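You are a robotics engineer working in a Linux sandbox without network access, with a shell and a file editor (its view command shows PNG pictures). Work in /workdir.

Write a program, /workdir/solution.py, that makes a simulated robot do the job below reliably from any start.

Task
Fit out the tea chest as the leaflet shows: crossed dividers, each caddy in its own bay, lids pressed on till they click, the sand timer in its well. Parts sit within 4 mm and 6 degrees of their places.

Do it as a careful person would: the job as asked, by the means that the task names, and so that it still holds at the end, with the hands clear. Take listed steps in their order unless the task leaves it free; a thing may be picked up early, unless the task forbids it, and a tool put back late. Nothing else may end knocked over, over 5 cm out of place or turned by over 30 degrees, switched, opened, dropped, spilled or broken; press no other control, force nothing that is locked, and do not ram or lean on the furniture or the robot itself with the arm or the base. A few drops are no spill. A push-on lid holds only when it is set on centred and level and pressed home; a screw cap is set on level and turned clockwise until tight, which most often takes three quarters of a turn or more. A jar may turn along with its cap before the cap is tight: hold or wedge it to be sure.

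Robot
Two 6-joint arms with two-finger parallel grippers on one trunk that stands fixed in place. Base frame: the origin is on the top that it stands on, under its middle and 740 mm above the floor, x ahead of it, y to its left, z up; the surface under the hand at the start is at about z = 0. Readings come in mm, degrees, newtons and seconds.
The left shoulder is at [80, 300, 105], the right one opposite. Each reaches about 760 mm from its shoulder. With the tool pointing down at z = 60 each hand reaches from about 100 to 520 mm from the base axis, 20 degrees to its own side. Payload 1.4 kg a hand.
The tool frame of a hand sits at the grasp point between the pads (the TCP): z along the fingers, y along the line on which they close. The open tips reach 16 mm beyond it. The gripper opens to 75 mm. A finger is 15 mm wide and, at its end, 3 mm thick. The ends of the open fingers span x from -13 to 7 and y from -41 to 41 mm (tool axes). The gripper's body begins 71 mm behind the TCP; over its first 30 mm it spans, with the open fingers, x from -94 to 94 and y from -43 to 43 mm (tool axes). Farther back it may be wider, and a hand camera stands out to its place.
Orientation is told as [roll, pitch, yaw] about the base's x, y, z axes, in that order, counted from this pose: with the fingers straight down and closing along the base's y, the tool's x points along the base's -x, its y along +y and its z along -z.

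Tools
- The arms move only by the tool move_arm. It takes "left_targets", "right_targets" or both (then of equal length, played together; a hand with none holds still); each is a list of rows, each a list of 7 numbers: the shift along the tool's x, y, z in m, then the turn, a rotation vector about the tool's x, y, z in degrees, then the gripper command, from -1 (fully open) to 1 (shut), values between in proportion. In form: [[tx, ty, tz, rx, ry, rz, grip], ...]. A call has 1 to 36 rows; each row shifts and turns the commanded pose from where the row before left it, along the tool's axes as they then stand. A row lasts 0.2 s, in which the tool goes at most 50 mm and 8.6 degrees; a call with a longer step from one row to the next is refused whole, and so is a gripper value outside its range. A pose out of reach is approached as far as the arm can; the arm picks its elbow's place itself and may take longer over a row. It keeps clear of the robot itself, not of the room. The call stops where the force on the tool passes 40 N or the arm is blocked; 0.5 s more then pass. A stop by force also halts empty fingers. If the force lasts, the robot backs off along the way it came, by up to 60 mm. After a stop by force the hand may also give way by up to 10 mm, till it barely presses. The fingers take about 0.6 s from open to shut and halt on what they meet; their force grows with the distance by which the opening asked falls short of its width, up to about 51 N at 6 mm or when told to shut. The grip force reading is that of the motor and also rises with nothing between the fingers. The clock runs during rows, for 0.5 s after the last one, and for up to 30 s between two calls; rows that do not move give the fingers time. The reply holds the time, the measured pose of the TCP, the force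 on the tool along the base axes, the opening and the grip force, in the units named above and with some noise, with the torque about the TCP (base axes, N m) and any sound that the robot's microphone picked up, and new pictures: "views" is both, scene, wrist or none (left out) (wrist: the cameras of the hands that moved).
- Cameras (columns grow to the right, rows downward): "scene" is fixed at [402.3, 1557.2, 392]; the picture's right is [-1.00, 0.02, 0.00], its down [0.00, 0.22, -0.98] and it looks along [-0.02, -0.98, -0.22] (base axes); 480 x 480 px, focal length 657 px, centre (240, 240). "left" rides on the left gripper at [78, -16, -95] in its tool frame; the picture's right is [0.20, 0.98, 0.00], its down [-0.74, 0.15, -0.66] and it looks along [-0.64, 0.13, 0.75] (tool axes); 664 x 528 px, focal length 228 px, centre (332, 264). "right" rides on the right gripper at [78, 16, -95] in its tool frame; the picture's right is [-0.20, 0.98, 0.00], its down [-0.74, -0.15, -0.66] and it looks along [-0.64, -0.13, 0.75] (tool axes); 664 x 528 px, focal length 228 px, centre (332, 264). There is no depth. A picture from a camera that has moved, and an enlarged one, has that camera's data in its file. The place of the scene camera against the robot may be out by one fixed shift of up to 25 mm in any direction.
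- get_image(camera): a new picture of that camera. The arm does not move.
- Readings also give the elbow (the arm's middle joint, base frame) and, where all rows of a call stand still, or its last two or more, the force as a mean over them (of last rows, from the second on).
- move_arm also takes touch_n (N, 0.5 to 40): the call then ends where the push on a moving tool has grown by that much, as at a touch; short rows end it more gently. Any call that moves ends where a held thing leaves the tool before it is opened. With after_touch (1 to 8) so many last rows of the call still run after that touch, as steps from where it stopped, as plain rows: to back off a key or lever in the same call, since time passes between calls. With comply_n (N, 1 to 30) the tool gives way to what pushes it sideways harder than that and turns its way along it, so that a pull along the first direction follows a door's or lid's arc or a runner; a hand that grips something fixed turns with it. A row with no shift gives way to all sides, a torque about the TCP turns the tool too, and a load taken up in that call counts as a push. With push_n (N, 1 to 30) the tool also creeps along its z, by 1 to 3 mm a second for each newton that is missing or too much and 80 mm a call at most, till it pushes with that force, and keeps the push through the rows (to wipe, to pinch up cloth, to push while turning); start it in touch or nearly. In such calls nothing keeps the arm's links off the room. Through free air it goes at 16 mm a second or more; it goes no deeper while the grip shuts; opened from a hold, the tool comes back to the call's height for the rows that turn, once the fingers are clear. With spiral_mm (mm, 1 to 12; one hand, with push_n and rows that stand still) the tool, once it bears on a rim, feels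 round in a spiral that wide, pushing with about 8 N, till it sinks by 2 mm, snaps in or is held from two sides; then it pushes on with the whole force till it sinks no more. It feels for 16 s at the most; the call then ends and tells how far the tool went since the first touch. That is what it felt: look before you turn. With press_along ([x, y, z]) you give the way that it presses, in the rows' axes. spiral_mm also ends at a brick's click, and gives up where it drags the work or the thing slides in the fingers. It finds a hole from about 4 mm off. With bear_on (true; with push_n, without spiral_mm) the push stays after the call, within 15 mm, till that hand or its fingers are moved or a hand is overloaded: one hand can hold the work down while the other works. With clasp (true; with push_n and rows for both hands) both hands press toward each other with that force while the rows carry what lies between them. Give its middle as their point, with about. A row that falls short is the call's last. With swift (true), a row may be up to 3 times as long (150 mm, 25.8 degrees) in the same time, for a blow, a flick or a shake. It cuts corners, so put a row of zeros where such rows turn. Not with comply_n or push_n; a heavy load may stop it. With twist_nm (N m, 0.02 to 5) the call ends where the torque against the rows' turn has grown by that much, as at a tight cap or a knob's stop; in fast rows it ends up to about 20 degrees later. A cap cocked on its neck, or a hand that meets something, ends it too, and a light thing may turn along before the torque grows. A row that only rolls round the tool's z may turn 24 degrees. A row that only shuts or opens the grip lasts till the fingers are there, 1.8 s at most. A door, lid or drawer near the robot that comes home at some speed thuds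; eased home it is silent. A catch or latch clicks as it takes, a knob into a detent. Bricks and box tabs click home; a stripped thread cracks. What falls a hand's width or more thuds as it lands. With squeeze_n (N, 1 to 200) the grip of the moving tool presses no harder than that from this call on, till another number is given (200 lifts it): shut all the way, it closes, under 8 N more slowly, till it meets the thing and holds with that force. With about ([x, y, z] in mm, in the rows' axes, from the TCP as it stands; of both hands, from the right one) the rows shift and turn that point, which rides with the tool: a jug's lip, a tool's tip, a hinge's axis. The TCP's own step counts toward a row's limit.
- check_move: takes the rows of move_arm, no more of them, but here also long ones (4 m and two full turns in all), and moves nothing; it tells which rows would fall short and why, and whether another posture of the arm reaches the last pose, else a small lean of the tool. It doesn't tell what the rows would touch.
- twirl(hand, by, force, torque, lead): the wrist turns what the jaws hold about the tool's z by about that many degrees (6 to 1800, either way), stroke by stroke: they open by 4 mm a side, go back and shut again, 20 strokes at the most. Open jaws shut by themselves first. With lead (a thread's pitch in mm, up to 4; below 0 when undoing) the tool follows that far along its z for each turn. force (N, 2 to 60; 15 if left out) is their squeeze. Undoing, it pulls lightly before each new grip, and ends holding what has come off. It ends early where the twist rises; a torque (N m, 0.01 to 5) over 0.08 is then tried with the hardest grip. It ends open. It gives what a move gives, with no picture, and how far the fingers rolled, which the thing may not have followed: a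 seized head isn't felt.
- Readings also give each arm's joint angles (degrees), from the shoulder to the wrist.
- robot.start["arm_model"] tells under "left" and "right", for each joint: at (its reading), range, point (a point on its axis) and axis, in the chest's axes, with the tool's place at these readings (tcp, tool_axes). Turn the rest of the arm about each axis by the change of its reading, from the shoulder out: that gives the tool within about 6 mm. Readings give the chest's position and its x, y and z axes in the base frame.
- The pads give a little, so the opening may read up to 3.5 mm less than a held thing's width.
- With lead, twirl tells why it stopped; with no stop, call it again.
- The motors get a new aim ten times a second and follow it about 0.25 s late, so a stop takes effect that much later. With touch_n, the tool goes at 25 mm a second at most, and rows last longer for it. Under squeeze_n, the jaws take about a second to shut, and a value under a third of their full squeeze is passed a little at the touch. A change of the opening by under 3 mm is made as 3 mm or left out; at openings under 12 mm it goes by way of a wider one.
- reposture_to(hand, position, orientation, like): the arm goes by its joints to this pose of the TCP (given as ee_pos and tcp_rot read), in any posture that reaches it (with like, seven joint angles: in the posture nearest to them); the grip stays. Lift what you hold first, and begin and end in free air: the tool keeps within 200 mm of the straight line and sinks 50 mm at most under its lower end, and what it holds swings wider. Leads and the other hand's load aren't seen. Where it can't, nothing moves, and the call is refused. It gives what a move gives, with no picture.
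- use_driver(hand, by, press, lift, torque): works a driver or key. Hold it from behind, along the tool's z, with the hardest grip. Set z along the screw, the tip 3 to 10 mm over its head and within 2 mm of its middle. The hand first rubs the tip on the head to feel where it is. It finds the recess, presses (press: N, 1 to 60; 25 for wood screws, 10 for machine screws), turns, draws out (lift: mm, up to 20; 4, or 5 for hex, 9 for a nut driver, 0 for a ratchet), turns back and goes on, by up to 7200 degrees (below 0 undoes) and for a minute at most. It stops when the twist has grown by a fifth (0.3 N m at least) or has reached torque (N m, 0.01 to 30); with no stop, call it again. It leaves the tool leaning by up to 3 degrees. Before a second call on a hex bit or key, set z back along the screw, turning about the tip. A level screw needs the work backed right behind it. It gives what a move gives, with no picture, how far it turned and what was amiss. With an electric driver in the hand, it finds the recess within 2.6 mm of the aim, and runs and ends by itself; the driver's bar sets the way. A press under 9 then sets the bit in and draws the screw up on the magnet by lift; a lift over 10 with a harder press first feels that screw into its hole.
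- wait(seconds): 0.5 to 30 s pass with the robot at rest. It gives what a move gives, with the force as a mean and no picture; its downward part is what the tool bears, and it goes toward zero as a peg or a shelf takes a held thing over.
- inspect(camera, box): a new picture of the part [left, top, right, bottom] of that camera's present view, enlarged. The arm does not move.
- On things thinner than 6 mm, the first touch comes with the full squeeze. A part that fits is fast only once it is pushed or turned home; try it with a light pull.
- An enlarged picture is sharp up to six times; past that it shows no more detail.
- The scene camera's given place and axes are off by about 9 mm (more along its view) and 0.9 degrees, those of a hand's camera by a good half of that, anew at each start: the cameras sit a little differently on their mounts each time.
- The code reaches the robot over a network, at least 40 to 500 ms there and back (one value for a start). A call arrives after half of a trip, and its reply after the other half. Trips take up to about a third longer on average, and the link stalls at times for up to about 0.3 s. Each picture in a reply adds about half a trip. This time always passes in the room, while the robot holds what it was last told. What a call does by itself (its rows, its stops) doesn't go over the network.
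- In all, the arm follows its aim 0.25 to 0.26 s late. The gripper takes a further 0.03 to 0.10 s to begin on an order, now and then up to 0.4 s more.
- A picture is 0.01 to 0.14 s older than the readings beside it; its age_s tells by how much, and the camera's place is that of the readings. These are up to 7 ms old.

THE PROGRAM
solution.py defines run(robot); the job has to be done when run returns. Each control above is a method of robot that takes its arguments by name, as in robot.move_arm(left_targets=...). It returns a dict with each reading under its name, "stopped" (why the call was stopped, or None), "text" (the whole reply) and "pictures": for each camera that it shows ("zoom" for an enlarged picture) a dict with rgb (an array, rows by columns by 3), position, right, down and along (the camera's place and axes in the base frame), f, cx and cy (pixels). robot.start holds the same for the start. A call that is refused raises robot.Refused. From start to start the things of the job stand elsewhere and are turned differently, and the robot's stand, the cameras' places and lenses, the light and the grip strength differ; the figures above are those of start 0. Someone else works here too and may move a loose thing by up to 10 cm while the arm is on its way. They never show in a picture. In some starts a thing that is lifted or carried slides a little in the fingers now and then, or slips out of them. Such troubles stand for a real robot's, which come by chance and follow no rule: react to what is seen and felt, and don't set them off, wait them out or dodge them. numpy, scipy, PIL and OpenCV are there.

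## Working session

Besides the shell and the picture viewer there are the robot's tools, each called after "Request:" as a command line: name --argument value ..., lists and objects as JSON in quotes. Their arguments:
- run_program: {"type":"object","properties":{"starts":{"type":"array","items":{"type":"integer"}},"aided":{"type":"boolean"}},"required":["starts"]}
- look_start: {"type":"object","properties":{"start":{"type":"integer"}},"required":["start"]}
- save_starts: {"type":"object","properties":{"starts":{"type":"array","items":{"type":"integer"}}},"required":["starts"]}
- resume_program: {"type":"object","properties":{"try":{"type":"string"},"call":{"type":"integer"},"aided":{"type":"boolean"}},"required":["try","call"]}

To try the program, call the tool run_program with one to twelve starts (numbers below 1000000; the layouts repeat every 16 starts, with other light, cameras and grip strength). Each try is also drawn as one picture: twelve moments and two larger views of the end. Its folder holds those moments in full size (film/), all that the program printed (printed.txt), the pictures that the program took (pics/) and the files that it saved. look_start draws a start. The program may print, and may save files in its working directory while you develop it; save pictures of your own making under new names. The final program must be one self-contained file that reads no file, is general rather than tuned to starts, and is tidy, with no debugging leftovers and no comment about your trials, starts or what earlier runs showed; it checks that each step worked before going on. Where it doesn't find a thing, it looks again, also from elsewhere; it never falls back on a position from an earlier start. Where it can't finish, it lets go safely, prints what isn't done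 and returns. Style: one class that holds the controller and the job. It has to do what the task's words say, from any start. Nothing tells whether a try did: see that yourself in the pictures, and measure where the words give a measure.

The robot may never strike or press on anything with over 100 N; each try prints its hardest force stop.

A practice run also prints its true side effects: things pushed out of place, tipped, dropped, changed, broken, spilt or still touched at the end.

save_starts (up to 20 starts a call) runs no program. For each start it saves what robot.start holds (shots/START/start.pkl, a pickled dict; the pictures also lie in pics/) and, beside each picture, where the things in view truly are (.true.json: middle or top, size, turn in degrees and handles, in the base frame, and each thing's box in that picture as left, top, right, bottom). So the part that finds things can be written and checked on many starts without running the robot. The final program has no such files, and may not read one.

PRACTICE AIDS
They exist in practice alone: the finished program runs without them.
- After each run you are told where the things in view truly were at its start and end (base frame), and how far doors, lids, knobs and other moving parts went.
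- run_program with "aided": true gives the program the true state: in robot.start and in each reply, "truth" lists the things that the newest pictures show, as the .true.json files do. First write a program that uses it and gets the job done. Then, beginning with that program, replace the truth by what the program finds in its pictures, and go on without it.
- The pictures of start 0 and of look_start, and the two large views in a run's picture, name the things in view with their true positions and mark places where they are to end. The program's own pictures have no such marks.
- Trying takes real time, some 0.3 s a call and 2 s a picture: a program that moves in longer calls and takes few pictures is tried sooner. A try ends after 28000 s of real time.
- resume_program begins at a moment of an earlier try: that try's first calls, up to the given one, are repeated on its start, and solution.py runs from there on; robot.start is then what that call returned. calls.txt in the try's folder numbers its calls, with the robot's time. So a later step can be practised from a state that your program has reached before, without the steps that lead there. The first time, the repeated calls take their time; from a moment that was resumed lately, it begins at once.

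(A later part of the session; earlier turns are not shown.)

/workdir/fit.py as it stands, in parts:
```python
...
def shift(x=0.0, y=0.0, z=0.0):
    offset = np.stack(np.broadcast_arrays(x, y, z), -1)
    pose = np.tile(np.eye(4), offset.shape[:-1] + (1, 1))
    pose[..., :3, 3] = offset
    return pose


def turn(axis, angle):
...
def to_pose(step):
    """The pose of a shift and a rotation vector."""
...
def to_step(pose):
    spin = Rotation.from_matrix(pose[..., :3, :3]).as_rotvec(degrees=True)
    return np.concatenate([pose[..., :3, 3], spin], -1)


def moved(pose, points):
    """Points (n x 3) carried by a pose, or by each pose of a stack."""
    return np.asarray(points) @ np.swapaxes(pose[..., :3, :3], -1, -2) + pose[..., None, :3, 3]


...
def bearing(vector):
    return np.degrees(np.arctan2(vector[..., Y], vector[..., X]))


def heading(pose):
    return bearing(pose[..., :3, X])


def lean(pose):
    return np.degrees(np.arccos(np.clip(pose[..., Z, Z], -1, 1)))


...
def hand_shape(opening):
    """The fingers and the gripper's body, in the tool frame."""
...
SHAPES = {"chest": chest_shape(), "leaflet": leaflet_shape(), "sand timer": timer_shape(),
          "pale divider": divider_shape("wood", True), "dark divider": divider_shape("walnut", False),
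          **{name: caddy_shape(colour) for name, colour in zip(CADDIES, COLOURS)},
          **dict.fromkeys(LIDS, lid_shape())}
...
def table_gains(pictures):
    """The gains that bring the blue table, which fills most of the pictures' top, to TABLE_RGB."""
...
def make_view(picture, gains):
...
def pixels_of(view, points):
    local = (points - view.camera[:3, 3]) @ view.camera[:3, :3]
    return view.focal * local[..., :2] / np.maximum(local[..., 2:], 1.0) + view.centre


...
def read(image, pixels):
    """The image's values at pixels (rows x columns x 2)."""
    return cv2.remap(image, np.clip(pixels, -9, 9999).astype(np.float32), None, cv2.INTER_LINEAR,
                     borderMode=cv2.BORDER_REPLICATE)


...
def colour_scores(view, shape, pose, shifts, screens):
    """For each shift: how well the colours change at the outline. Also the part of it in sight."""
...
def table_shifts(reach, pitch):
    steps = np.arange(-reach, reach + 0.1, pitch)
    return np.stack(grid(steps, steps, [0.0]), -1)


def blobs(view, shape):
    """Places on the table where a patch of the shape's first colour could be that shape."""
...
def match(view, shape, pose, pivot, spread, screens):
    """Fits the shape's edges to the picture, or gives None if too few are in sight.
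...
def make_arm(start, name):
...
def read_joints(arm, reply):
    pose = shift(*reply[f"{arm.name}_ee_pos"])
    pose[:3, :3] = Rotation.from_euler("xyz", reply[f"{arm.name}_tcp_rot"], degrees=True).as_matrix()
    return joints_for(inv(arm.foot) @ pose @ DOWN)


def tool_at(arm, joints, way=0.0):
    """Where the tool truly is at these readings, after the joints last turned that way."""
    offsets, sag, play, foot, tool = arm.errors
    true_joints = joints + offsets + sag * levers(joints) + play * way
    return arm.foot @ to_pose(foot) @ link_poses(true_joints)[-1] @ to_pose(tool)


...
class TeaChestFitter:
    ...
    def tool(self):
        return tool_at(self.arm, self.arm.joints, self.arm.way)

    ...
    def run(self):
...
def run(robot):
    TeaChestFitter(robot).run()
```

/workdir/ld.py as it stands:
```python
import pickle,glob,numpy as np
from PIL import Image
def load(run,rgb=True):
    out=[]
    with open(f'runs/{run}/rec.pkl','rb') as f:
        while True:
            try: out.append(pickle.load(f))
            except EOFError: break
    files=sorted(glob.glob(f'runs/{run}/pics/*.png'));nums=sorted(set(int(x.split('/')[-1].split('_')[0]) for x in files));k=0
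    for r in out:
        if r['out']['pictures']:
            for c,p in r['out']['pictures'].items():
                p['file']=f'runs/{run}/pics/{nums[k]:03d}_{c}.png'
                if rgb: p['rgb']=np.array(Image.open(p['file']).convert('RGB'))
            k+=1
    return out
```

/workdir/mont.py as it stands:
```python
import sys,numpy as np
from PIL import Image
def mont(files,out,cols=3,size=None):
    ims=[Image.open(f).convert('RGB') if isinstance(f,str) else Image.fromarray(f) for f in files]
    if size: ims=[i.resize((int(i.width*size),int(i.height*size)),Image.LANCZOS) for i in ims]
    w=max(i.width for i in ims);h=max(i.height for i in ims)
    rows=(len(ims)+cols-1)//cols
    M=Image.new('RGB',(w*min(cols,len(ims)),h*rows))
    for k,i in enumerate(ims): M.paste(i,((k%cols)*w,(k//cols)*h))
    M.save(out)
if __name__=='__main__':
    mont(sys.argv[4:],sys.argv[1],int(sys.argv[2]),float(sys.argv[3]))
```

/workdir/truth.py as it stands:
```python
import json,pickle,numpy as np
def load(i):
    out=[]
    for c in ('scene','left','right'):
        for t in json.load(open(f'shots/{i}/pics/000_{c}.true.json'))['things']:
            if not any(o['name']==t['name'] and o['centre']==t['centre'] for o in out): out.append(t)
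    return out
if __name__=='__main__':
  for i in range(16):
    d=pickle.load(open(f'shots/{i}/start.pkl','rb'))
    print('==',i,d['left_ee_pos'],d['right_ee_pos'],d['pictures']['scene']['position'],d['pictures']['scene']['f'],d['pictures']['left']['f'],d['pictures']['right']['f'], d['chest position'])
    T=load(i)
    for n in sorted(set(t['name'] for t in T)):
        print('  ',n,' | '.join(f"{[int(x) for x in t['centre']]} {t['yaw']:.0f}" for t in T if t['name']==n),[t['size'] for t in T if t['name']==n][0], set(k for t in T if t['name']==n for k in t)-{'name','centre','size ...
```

Request:
run_program --starts '[8]' --aided true

```text
start 8: the program ran to its end; ended at 42 s after 30 calls; force stops 0; side effects: none; picture: runs/008_start8/film.png
truly, at the start (base frame, mm): tea chest middle [320.0, 77.0, 26.0], turned 27.0 degrees; pale divider middle [433.0, 306.0, 30.0], turned -54.0 degrees; dark divider middle [391.0, 275.0, 30.0], turned -54.0 degrees; tea caddy middle [93.0, 134.0, 37.0], turned 86.0 degrees; tea caddy middle [140.0, -55.0, 37.0], turned -83.0 degrees; tea caddy middle [204.0, 227.0, 37.0], turned 141.0 degrees; tea caddy middle [137.0, -186.0, 37.0], turned -77.0 degrees; sand timer middle [63.0, -151.0, 39.0], turned 109.0 degrees; caddy lid middle [607.0, 406.0, 14.0], turned 84.0 degrees; caddy lid middle [556.0, 326.0, 14.0], turned 121.0 degrees; caddy lid middle [483.0, 428.0, 14.0], turned -90.0 degrees; caddy lid middle [510.0, 201.0, 14.0], turned 51.0 degrees; divider stand middle [412.0, 290.0, 10.0], turned -144.0 degrees; leaflet middle [516.0, -45.0, 133.0], turned -134.0 degrees
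truly, at the end (base frame, mm): tea chest middle [320.0, 77.0, 26.0], turned 27.0 degrees; pale divider middle [433.0, 306.0, 30.0], turned -54.0 degrees; dark divider middle [391.0, 275.0, 30.0], turned -54.0 degrees; tea caddy middle [93.0, 134.0, 37.0], turned 86.0 degrees; tea caddy middle [140.0, -55.0, 37.0], turned -83.0 degrees; tea caddy middle [204.0, 227.0, 37.0], turned 141.0 degrees; tea caddy middle [137.0, -186.0, 37.0], turned -77.0 degrees; sand timer middle [63.0, -151.0, 39.0], turned 109.0 degrees; caddy lid middle [607.0, 406.0, 14.0], turned 84.0 degrees; caddy lid middle [556.0, 326.0, 14.0], turned 121.0 degrees; caddy lid middle [483.0, 428.0, 14.0], turned -90.0 degrees; caddy lid middle [510.0, 201.0, 14.0], turned 51.0 degrees; divider stand middle [412.0, 290.0, 10.0], turned -144.0 degrees; leaflet middle [516.0, -45.0, 133.0], turned -134.0 degrees
 'size': [420.0, 193.0, 265.0], 'yaw': -134.0, 'tilt': 0, 'foot_top_z': [0.0, 265.0]}], 'pictures': {}}
{'stopped': None, 'text': 'right hand would fall short: row 1 (row 1: joint 4 at its end (1 is at the shoulder); short by 389.0 mm and 0.0 degrees; no clear posture reaches the last pose from here)', 'right hand would fall short': 'row 1 (row 1: joint 4 at its end (1 is at the shoulder); short by 389.0 mm and 0.0 degrees; no clear posture reaches the last pose from here)', 'truth': [{'name': 'tea chest', 'centre': [320.0, 77.0, 26.0], 'size': [187.0, 142.0, 52.0], 'yaw': 27.0, 'tilt': 0, 'foot_top_z': [0.0, 52.0]}, {'name': 'pale divider', 'centre': [433.0, 306.0, 30.0], 'size': [121.0, 6.0, 43.0], 'yaw': -54.0, 'tilt': 0, 'foot_top_z': [8.0, 51.0]}, {'name': 'dark divider', 'centre': [391.0, 275.0, 30.0], 'size': [121.0, 6.0, 43.0], 'yaw': -54.0, 'tilt': 0, 'foot_top_z': [8.0, 51.0]}, {'name':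 'tea caddy', 'centre': [93.0, 134.0, 37.0], 'size': [50.0, 50.0, 74.0], 'yaw': 86.0, 'tilt': 0, 'foot_top_z': [0.0, 74.0]}, {'name': 'tea caddy', 'centre': [140.0, -55.0, 37.0], 'size': [50.0, 50.0, 74.0], 'yaw': -83.0, 'tilt': 0, 'foot_top_z': [0.0, 74.0]}, {'name': 'tea caddy', 'centre': [204.0, 227.0, 37.0], 'size': [50.0, 50.0, 74.0], 'yaw': 141.0, 'tilt': 0, 'foot_top_z': [0.0, 74.0]}, {'name': 'tea caddy', 'centre': [137.0, -186.0, 37.0], 'size': [50.0, 50.0, 74.0], 'yaw': -77.0, 'tilt': 0, 'foot_top_z': [0.0, 74.0]}, {'name': 'sand timer', 'centre': [63.0, -151.0, 39.0], 'size': [28.0, 28.0, 78.0], 'yaw': 109.0, 'tilt': 0, 'foot_top_z': [0.0, 78.0]}, {'name': 'caddy lid', 'centre': [607.0, 406.0, 14.0], 'size': [50.0, 50.0, 28.0], 'yaw': 84.0, 'tilt': 0, 'foot_top_z': [0.0, 28.0]}, {'name': 'caddy lid', 'centre': [556.0, 326.0, 14.0], 'size': [50.0, 50.0, 28.0], 'yaw': 121.0, 'tilt': 0, 'foot_top_z': [0.0, 28.0]}, {'name': 'caddy lid', 'centre': [483.0, 428.0, 14.0], 'size': [50.0, 50.0, 28.0], 'yaw': -90.0, 'tilt': 0, 'foot_top_z': [0.0, 28.0]}, {'name': 'caddy lid', 'centre': [510.0, 201.0, 14.0], 'size': [50.0, 50.0, 28.0], 'yaw': 51.0, 'tilt': 0, 'foot_top_z': [0.0, 28.0]}, {'name': 'divider stand', 'centre': [412.0, 290.0, 10.0], 'size': [100.0, 90.0, 20.0], 'yaw': -144.0, 'tilt': 0, 'foot_top_z': [0.0, 20.0]}, {'name': 'leaflet', 'centre': [516.0, -45.0, 133.0], 'size': [420.0, 193.0, 265.0], 'yaw': -134.0, 'tilt': 0, 'foot_top_z': [0.0, 265.0]}], 'pictures': {}}
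/workdir/runs/008_start8 True ['.link', 'solution.py', 'rec.pkl', 'printed.txt', 'pics']
```

```bash
cd /workdir; cat > p1.py <<'E'
from fit import *
from ld import load
from mont import mont
import truth,time,sys
np.set_printoptions(suppress=True,linewidth=200,precision=2)
def views(run,h):
    R=load(run);arm=make_arm(R[0]['out'],h);S=[]
    for r in R:
        if h+'_ee_pos' in r['out']: q=read_joints(arm,r['out'])
        if h in r['out']['pictures'] and r['n']>0 and r['tag'] in(None,'sweep'): S.append((r['out']['pictures'][h],q))
    g=table_gains([s[0] for s in S]);V=[];M=[]
    for p,q in S:
        v=make_view(p,g);v.joints=q;v.camera=arm.mount;V.append(v)
        m=match(v,hand_shape(75),np.eye(4),arm.mount,(5,5,5,.4,.4,.4),[]);M.append(to_step(inv(arm.mount)@inv(m.pose)@arm.mount))
    print(np.median(M,0),np.std(M,0));arm.mount=arm.mount@to_pose(np.median(M,0))
    for v in V: v.tool=tool_at(arm,v.joints);v.camera=v.tool@arm.mount;v.screens=[(hand_shape(75),v.tool)]
    return V
def draw(v,fits,sc=1):
    im=np.clip(v.rgb*1.3,0,255).astype('u1').copy()
    for m in fits:
        for a in pixels_of(v,m.edges.points): cv2.circle(im,(int(a[0]+.5),int(a[1]+.5)),1,(0,255,0),-1)
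    return im
if __name__=='__main__':
  ims=[]
  for run,h in(('008_start8','left'),('008_start8','right'),('006_start0','left'),('006_start11','left'),('006_start12','right'),('006_start13','right')):
    t=[t for t in truth.load(int(run.split('start')[1])) if t['name']=='tea chest'][0];print(run,h,t['centre'],t['yaw'])
    S=SHAPES['chest']
    for v in views(run,h):
        t0=time.time();C=[];B=blobs(v,S)
        for b in B:
            sh=table_shifts(48,8);d=np.r_[b,0]-v.camera[:3,3];sh=np.vstack([sh+d*k for k in(-.15,0,.15)])
            for yaw in range(0,360,15):
                P=shift(*b)@turn(Z,yaw);s,share=colour_scores(v,S,P,sh,v.screens);C.append((s.max()*min(1,share/.7),shift(*sh[s.argmax()])@P))
        C.sort(key=lambda c:-c[0]);F=[];t1=time.time()
        for c,P in C[:4]:
            pv=P@shift(*S.middle);d=pv[:3,3]-v.camera[:3,3];pv=shift(*pv[:3,3])@turn(Z,bearing(d))@turn(Y,np.degrees(np.arcsin(-d[2]/norm(d))))
            m=match(v,S,P,pv,(25,4,4,3,3,4),v.screens)
            if m: m.c=colour_scores(v,S,m.pose,np.zeros((1,3)),v.screens)[0][0];m.c0=c;F.append(m)
        if F:
            F.sort(key=lambda m:-m.c*m.quality);m=F[0]
            print('  ',len(B),f'{t1-t0:.1f} {time.time()-t1:.1f}',moved(m.pose,[(22.5,0,26)])[0].round(),f'lean {lean(m.pose):.0f} sh {m.share:.2f}',' | '.join(f'{heading(m.pose):.0f} {m.c0:.2f} {m.c:.2f} {m.quality:.2f}' for m in F));ims.append(draw(v,F[:1])[:330])
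  mont(ims[:20],'v/a.png',4,.7)
E
python p1.py
```

```text
008_start8 left [320.0, 77.0, 26.0] 27.0
[-6.08 -1.14  1.8   0.34 -0.    0.06] [0.17 0.09 0.08 0.06 0.06 0.04]
   1 0.2 0.2 [336.  81.  31.] lean 1 sh 0.52 28 0.64 0.89 0.92 | -62 0.54 0.68 0.49 | 106 0.43 0.57 0.41 | 118 0.44 0.48 0.43
   2 0.5 0.2 [330.  72.  33.] lean 2 sh 1.00 28 0.82 0.87 0.93 | -152 0.48 0.57 0.57 | -61 0.54 0.57 0.52 | 119 0.50 0.52 0.49
   1 0.3 0.2 [323.  68.  31.] lean 2 sh 1.00 28 0.72 0.69 0.92 | -58 0.41 0.37 0.53 | 118 0.40 0.37 0.47 | -151 0.41 0.35 0.47
   1 0.3 0.2 [315.  69.  28.] lean 2 sh 1.00 28 0.62 0.71 0.92 | -58 0.46 0.54 0.50 | -71 0.37 0.52 0.47 | -151 0.47 0.46 0.51
   2 0.4 0.1 [309.  72.  21.] lean 2 sh 0.53 28 0.45 0.69 0.91 | -60 0.44 0.60 0.67 | -66 0.36 0.61 0.50 | -152 0.36 0.49 0.51
008_start8 right [320.0, 77.0, 26.0] 27.0
[ 0.76 -2.55 -9.99  0.14 -0.01 -0.23] [0.25 0.34 0.14 0.11 0.09 0.05]
   1 0.2 0.2 [300.  86. -35.] lean 4 sh 1.00 30 0.32 0.43 0.70 | 119 0.32 0.40 0.52 | -63 0.35 0.38 0.53 | 135 0.33 0.27 0.42
   1 0.2 0.2 [315.  51. -12.] lean 5 sh 1.00 31 0.35 0.43 0.59 | 118 0.41 0.42 0.46 | -61 0.31 0.39 0.48 | 16 0.27 0.31 0.42
   1 0.2 0.2 [330.  69.   2.] lean 5 sh 0.97 31 0.43 0.33 0.82 | 40 0.33 0.37 0.56 | -150 0.32 0.36 0.54 | 117 0.34 0.40 0.45
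   1 0.3 0.2 [342.  85.  26.] lean 5 sh 1.00 31 0.44 0.43 0.81 | -149 0.48 0.46 0.47 | 42 0.39 0.40 0.50 | -136 0.39 0.38 0.42
006_start0 left [379.0, 189.0, 26.0] -127.0
[ 0.26  2.73 -5.49  0.2  -0.15 -0.32] [0.13 0.15 0.05 0.06 0.05 0.02]
   2 0.3 0.1 [406. 163. -24.] lean 2 sh 0.31 53 0.29 0.67 0.72 | -37 0.27 0.59 0.66 | -37 0.31 0.49 0.67 | -126 0.27 0.41 0.54
   1 0.2 0.2 [375. 183.  23.] lean 2 sh 0.95 -126 0.62 0.88 0.98 | -35 0.49 0.60 0.68 | 55 0.49 0.56 0.60 | 138 0.49 0.53 0.48
   1 0.3 0.2 [380. 184.  27.] lean 1 sh 1.00 -126 0.65 0.84 0.96 | -126 0.43 0.84 0.95 | 54 0.46 0.55 0.62 | 45 0.45 0.44 0.50
   2 0.5 0.2 [383. 187.  29.] lean 1 sh 1.00 -126 0.49 0.91 0.98 | -126 0.63 0.90 0.97 | 56 0.42 0.67 0.61 | 47 0.45 0.47 0.53
   1 0.2 0.2 [384. 192.  28.] lean 0 sh 0.93 -126 0.61 0.94 0.99 | -126 0.53 0.94 0.99 | 54 0.46 0.61 0.62 | 47 0.47 0.50 0.45
   1 0.1 0.1 [443. 199.   1.] lean 1 sh 0.21 -37 0.27 0.94 0.89 | -125 0.30 0.97 0.81 | -34 0.37 0.94 0.75 | 144 0.30 0.52 0.65
006_start11 left [378.0, 146.0, 26.0] -41.0
[-4.25 -0.51 -2.97 -0.31 -0.1  -0.01] [0.15 0.17 0.06 0.07 0.06 0.05]
   3 0.7 0.1 [374. 130.   3.] lean 2 sh 0.39 -43 0.33 0.62 0.90 | 47 0.34 0.60 0.77 | 137 0.33 0.50 0.67 | -50 0.31 0.34 0.51
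   3 0.7 0.2 [367. 134.  16.] lean 2 sh 1.00 -42 0.61 0.83 0.93 | 138 0.58 0.65 0.52 | -133 0.43 0.42 0.55 | 46 0.46 0.45 0.47
   2 0.5 0.2 [372. 132.  22.] lean 2 sh 1.00 -42 0.58 0.73 0.91 | -42 0.42 0.73 0.91 | 139 0.56 0.63 0.56 | 47 0.43 0.39 0.46
   2 0.5 0.2 [377. 133.  28.] lean 2 sh 1.00 -42 0.71 0.92 0.92 | -42 0.45 0.92 0.92 | 138 0.55 0.67 0.60 | 47 0.46 0.66 0.58
   1 0.2 0.2 [379. 136.  32.] lean 1 sh 0.65 -43 0.63 0.96 0.97 | 47 0.48 0.61 0.55 | 138 0.55 0.61 0.52 | 122 0.47 0.43 0.40
006_start12 right [365.0, -134.0, 26.0] 87.0
[4.15 0.45 2.59 0.26 0.11 0.31] [0.32 0.18 0.14 0.12 0.12 0.12]
   1 0.2 0.2 [350. -43.  17.] lean 2 sh 0.70 86 0.63 0.80 0.59 | 81 0.49 0.75 0.57 | -94 0.53 0.63 0.48 | -4 0.52 0.58 0.47
   2 0.5 0.2 [360. -71.  46.] lean 6 sh 0.99 88 0.49 0.79 0.66 | -91 0.51 0.54 0.53 | -0 0.55 0.55 0.46 | -82 0.46 0.49 0.48
   2 0.5 0.2 [373. -95.  57.] lean 7 sh 0.99 89 0.53 0.75 0.89 | 2 0.50 0.56 0.54 | 78 0.44 0.51 0.48 | -90 0.46 0.50 0.45
   2 0.5 0.2 [ 383. -118.   58.] lean 7 sh 0.92 89 0.57 0.78 0.93 | -89 0.47 0.52 0.52 | 1 0.57 0.53 0.51 | 177 0.47 0.35 0.42
   2 0.5 0.2 [ 430. -119.   25.] lean 2 sh 0.89 94 0.60 0.68 0.52 | 3 0.59 0.49 0.57 | -179 0.57 0.46 0.49 | -14 0.44 0.46 0.40
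006_start13 right [350.0, -206.0, 26.0] 178.0
[-1.01 -0.08  9.91 -0.42  0.    0.17] [0.05 0.11 0.04 0.05 0.02 0.03]
   1 0.2 0.2 [ 350. -212.   23.] lean 1 sh 0.84 177 0.61 0.99 0.95 | -93 0.63 0.92 0.66 | -1 0.56 0.80 0.54 | 88 0.60 0.71 0.52
   2 0.4 0.2 [ 349. -212.   22.] lean 1 sh 1.00 177 0.75 0.99 0.93 | -3 0.65 0.80 0.65 | 87 0.51 0.58 0.55 | -93 0.43 0.50 0.43
   1 0.3 0.2 [ 348. -209.   21.] lean 1 sh 1.00 177 0.69 0.95 0.96 | -3 0.67 0.73 0.73 | 88 0.51 0.59 0.57 | -91 0.45 0.44 0.47
   2 0.5 0.2 [ 348. -207.   20.] lean 1 sh 0.80 177 0.64 0.84 0.98 | -3 0.62 0.69 0.64 | 172 0.50 0.72 0.51 | -3 0.49 0.62 0.55
```

View /workdir/v/a.png

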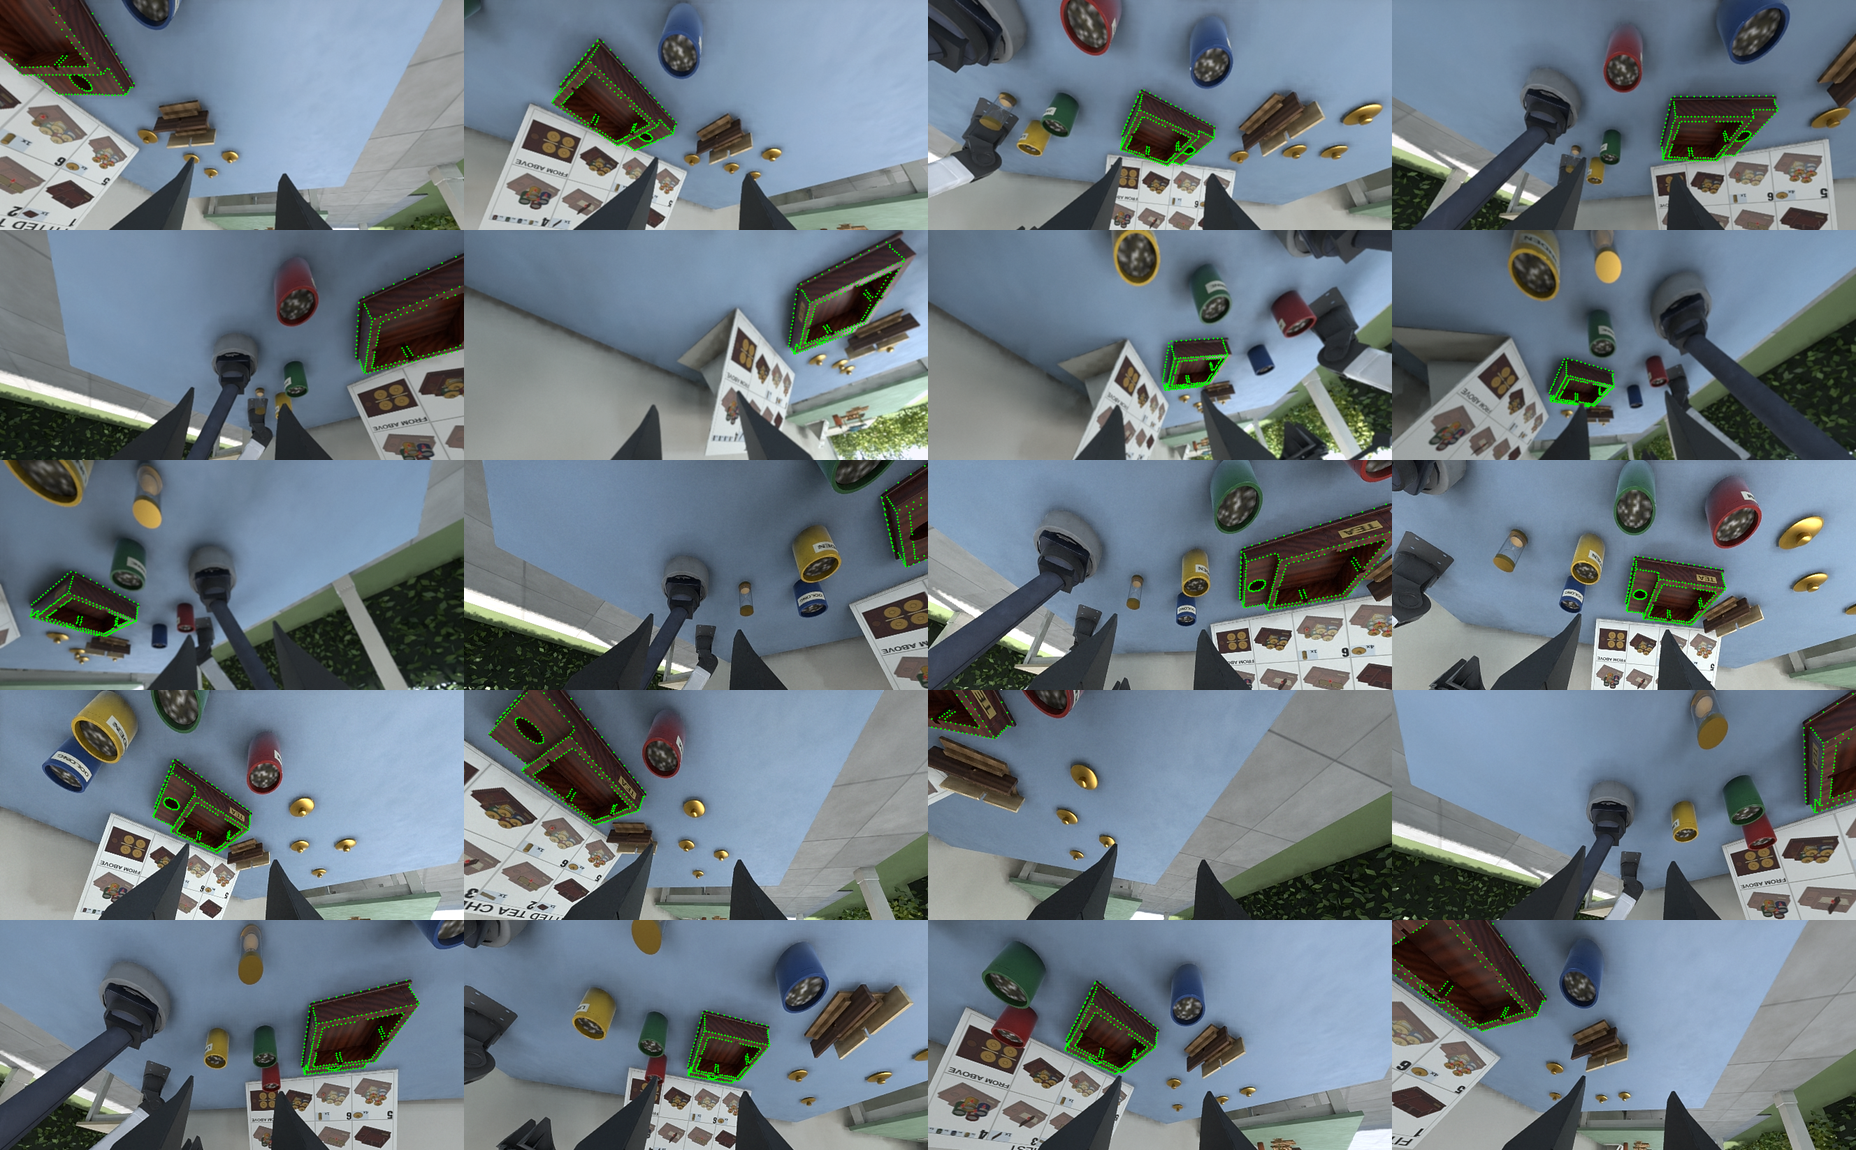

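```bash
cd /workdir; cat > p2.py <<'E'
from p1 import *
ims=[]
for run,h,ks in(('006_start0','left',(1,4)),('008_start8','left',(1,3))):
    T=truth.load(int(run.split('start')[1]));V=views(run,h)
    t=[t for t in T if t['name']=='leaflet'][0];L=shift(*t['centre'][:2])@turn(Z,t['yaw'])
    for k in ks:
        v=V[k];m=match(v,SHAPES['leaflet'],L,v.camera,(5,5,5,1,1,1),v.screens);print(m.quality,to_step(inv(L)@m.pose))
        u,w=np.meshgrid(np.arange(-230,230,.5),np.arange(320,-20,-.5))
        P=np.stack([u,-96+w*141/298.4,2+w*263/298.4],-1)
        im=np.clip(read(v.rgb,pixels_of(v,moved(m.pose,P))),0,255).astype('u1')
        for x in range(-200,201,50):
            for y in range(0,301,50): cv2.circle(im,((x+230)*2,(320-y)*2),2,(0,0,255),-1)
        ims.append(im)
mont(ims,'v/a.png',2,.75)
E
python p2.py
```

```text
[ 0.26  2.73 -5.49  0.2  -0.15 -0.32] [0.13 0.15 0.05 0.06 0.05 0.02]
0.9772727272727273 [ 8.97  3.17 -1.01  0.33 -1.86  0.22]
0.9350546018629512 [-7.83  5.47  5.42  0.39  0.22  0.54]
[-6.08 -1.14  1.8   0.34 -0.    0.06] [0.17 0.09 0.08 0.06 0.06 0.04]
0.9346450640477353 [-22.44   6.59  12.18   0.59   0.83   1.55]
0.9667130710566095 [-2.28  5.67 13.22  0.93 -1.29  1.41]
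```

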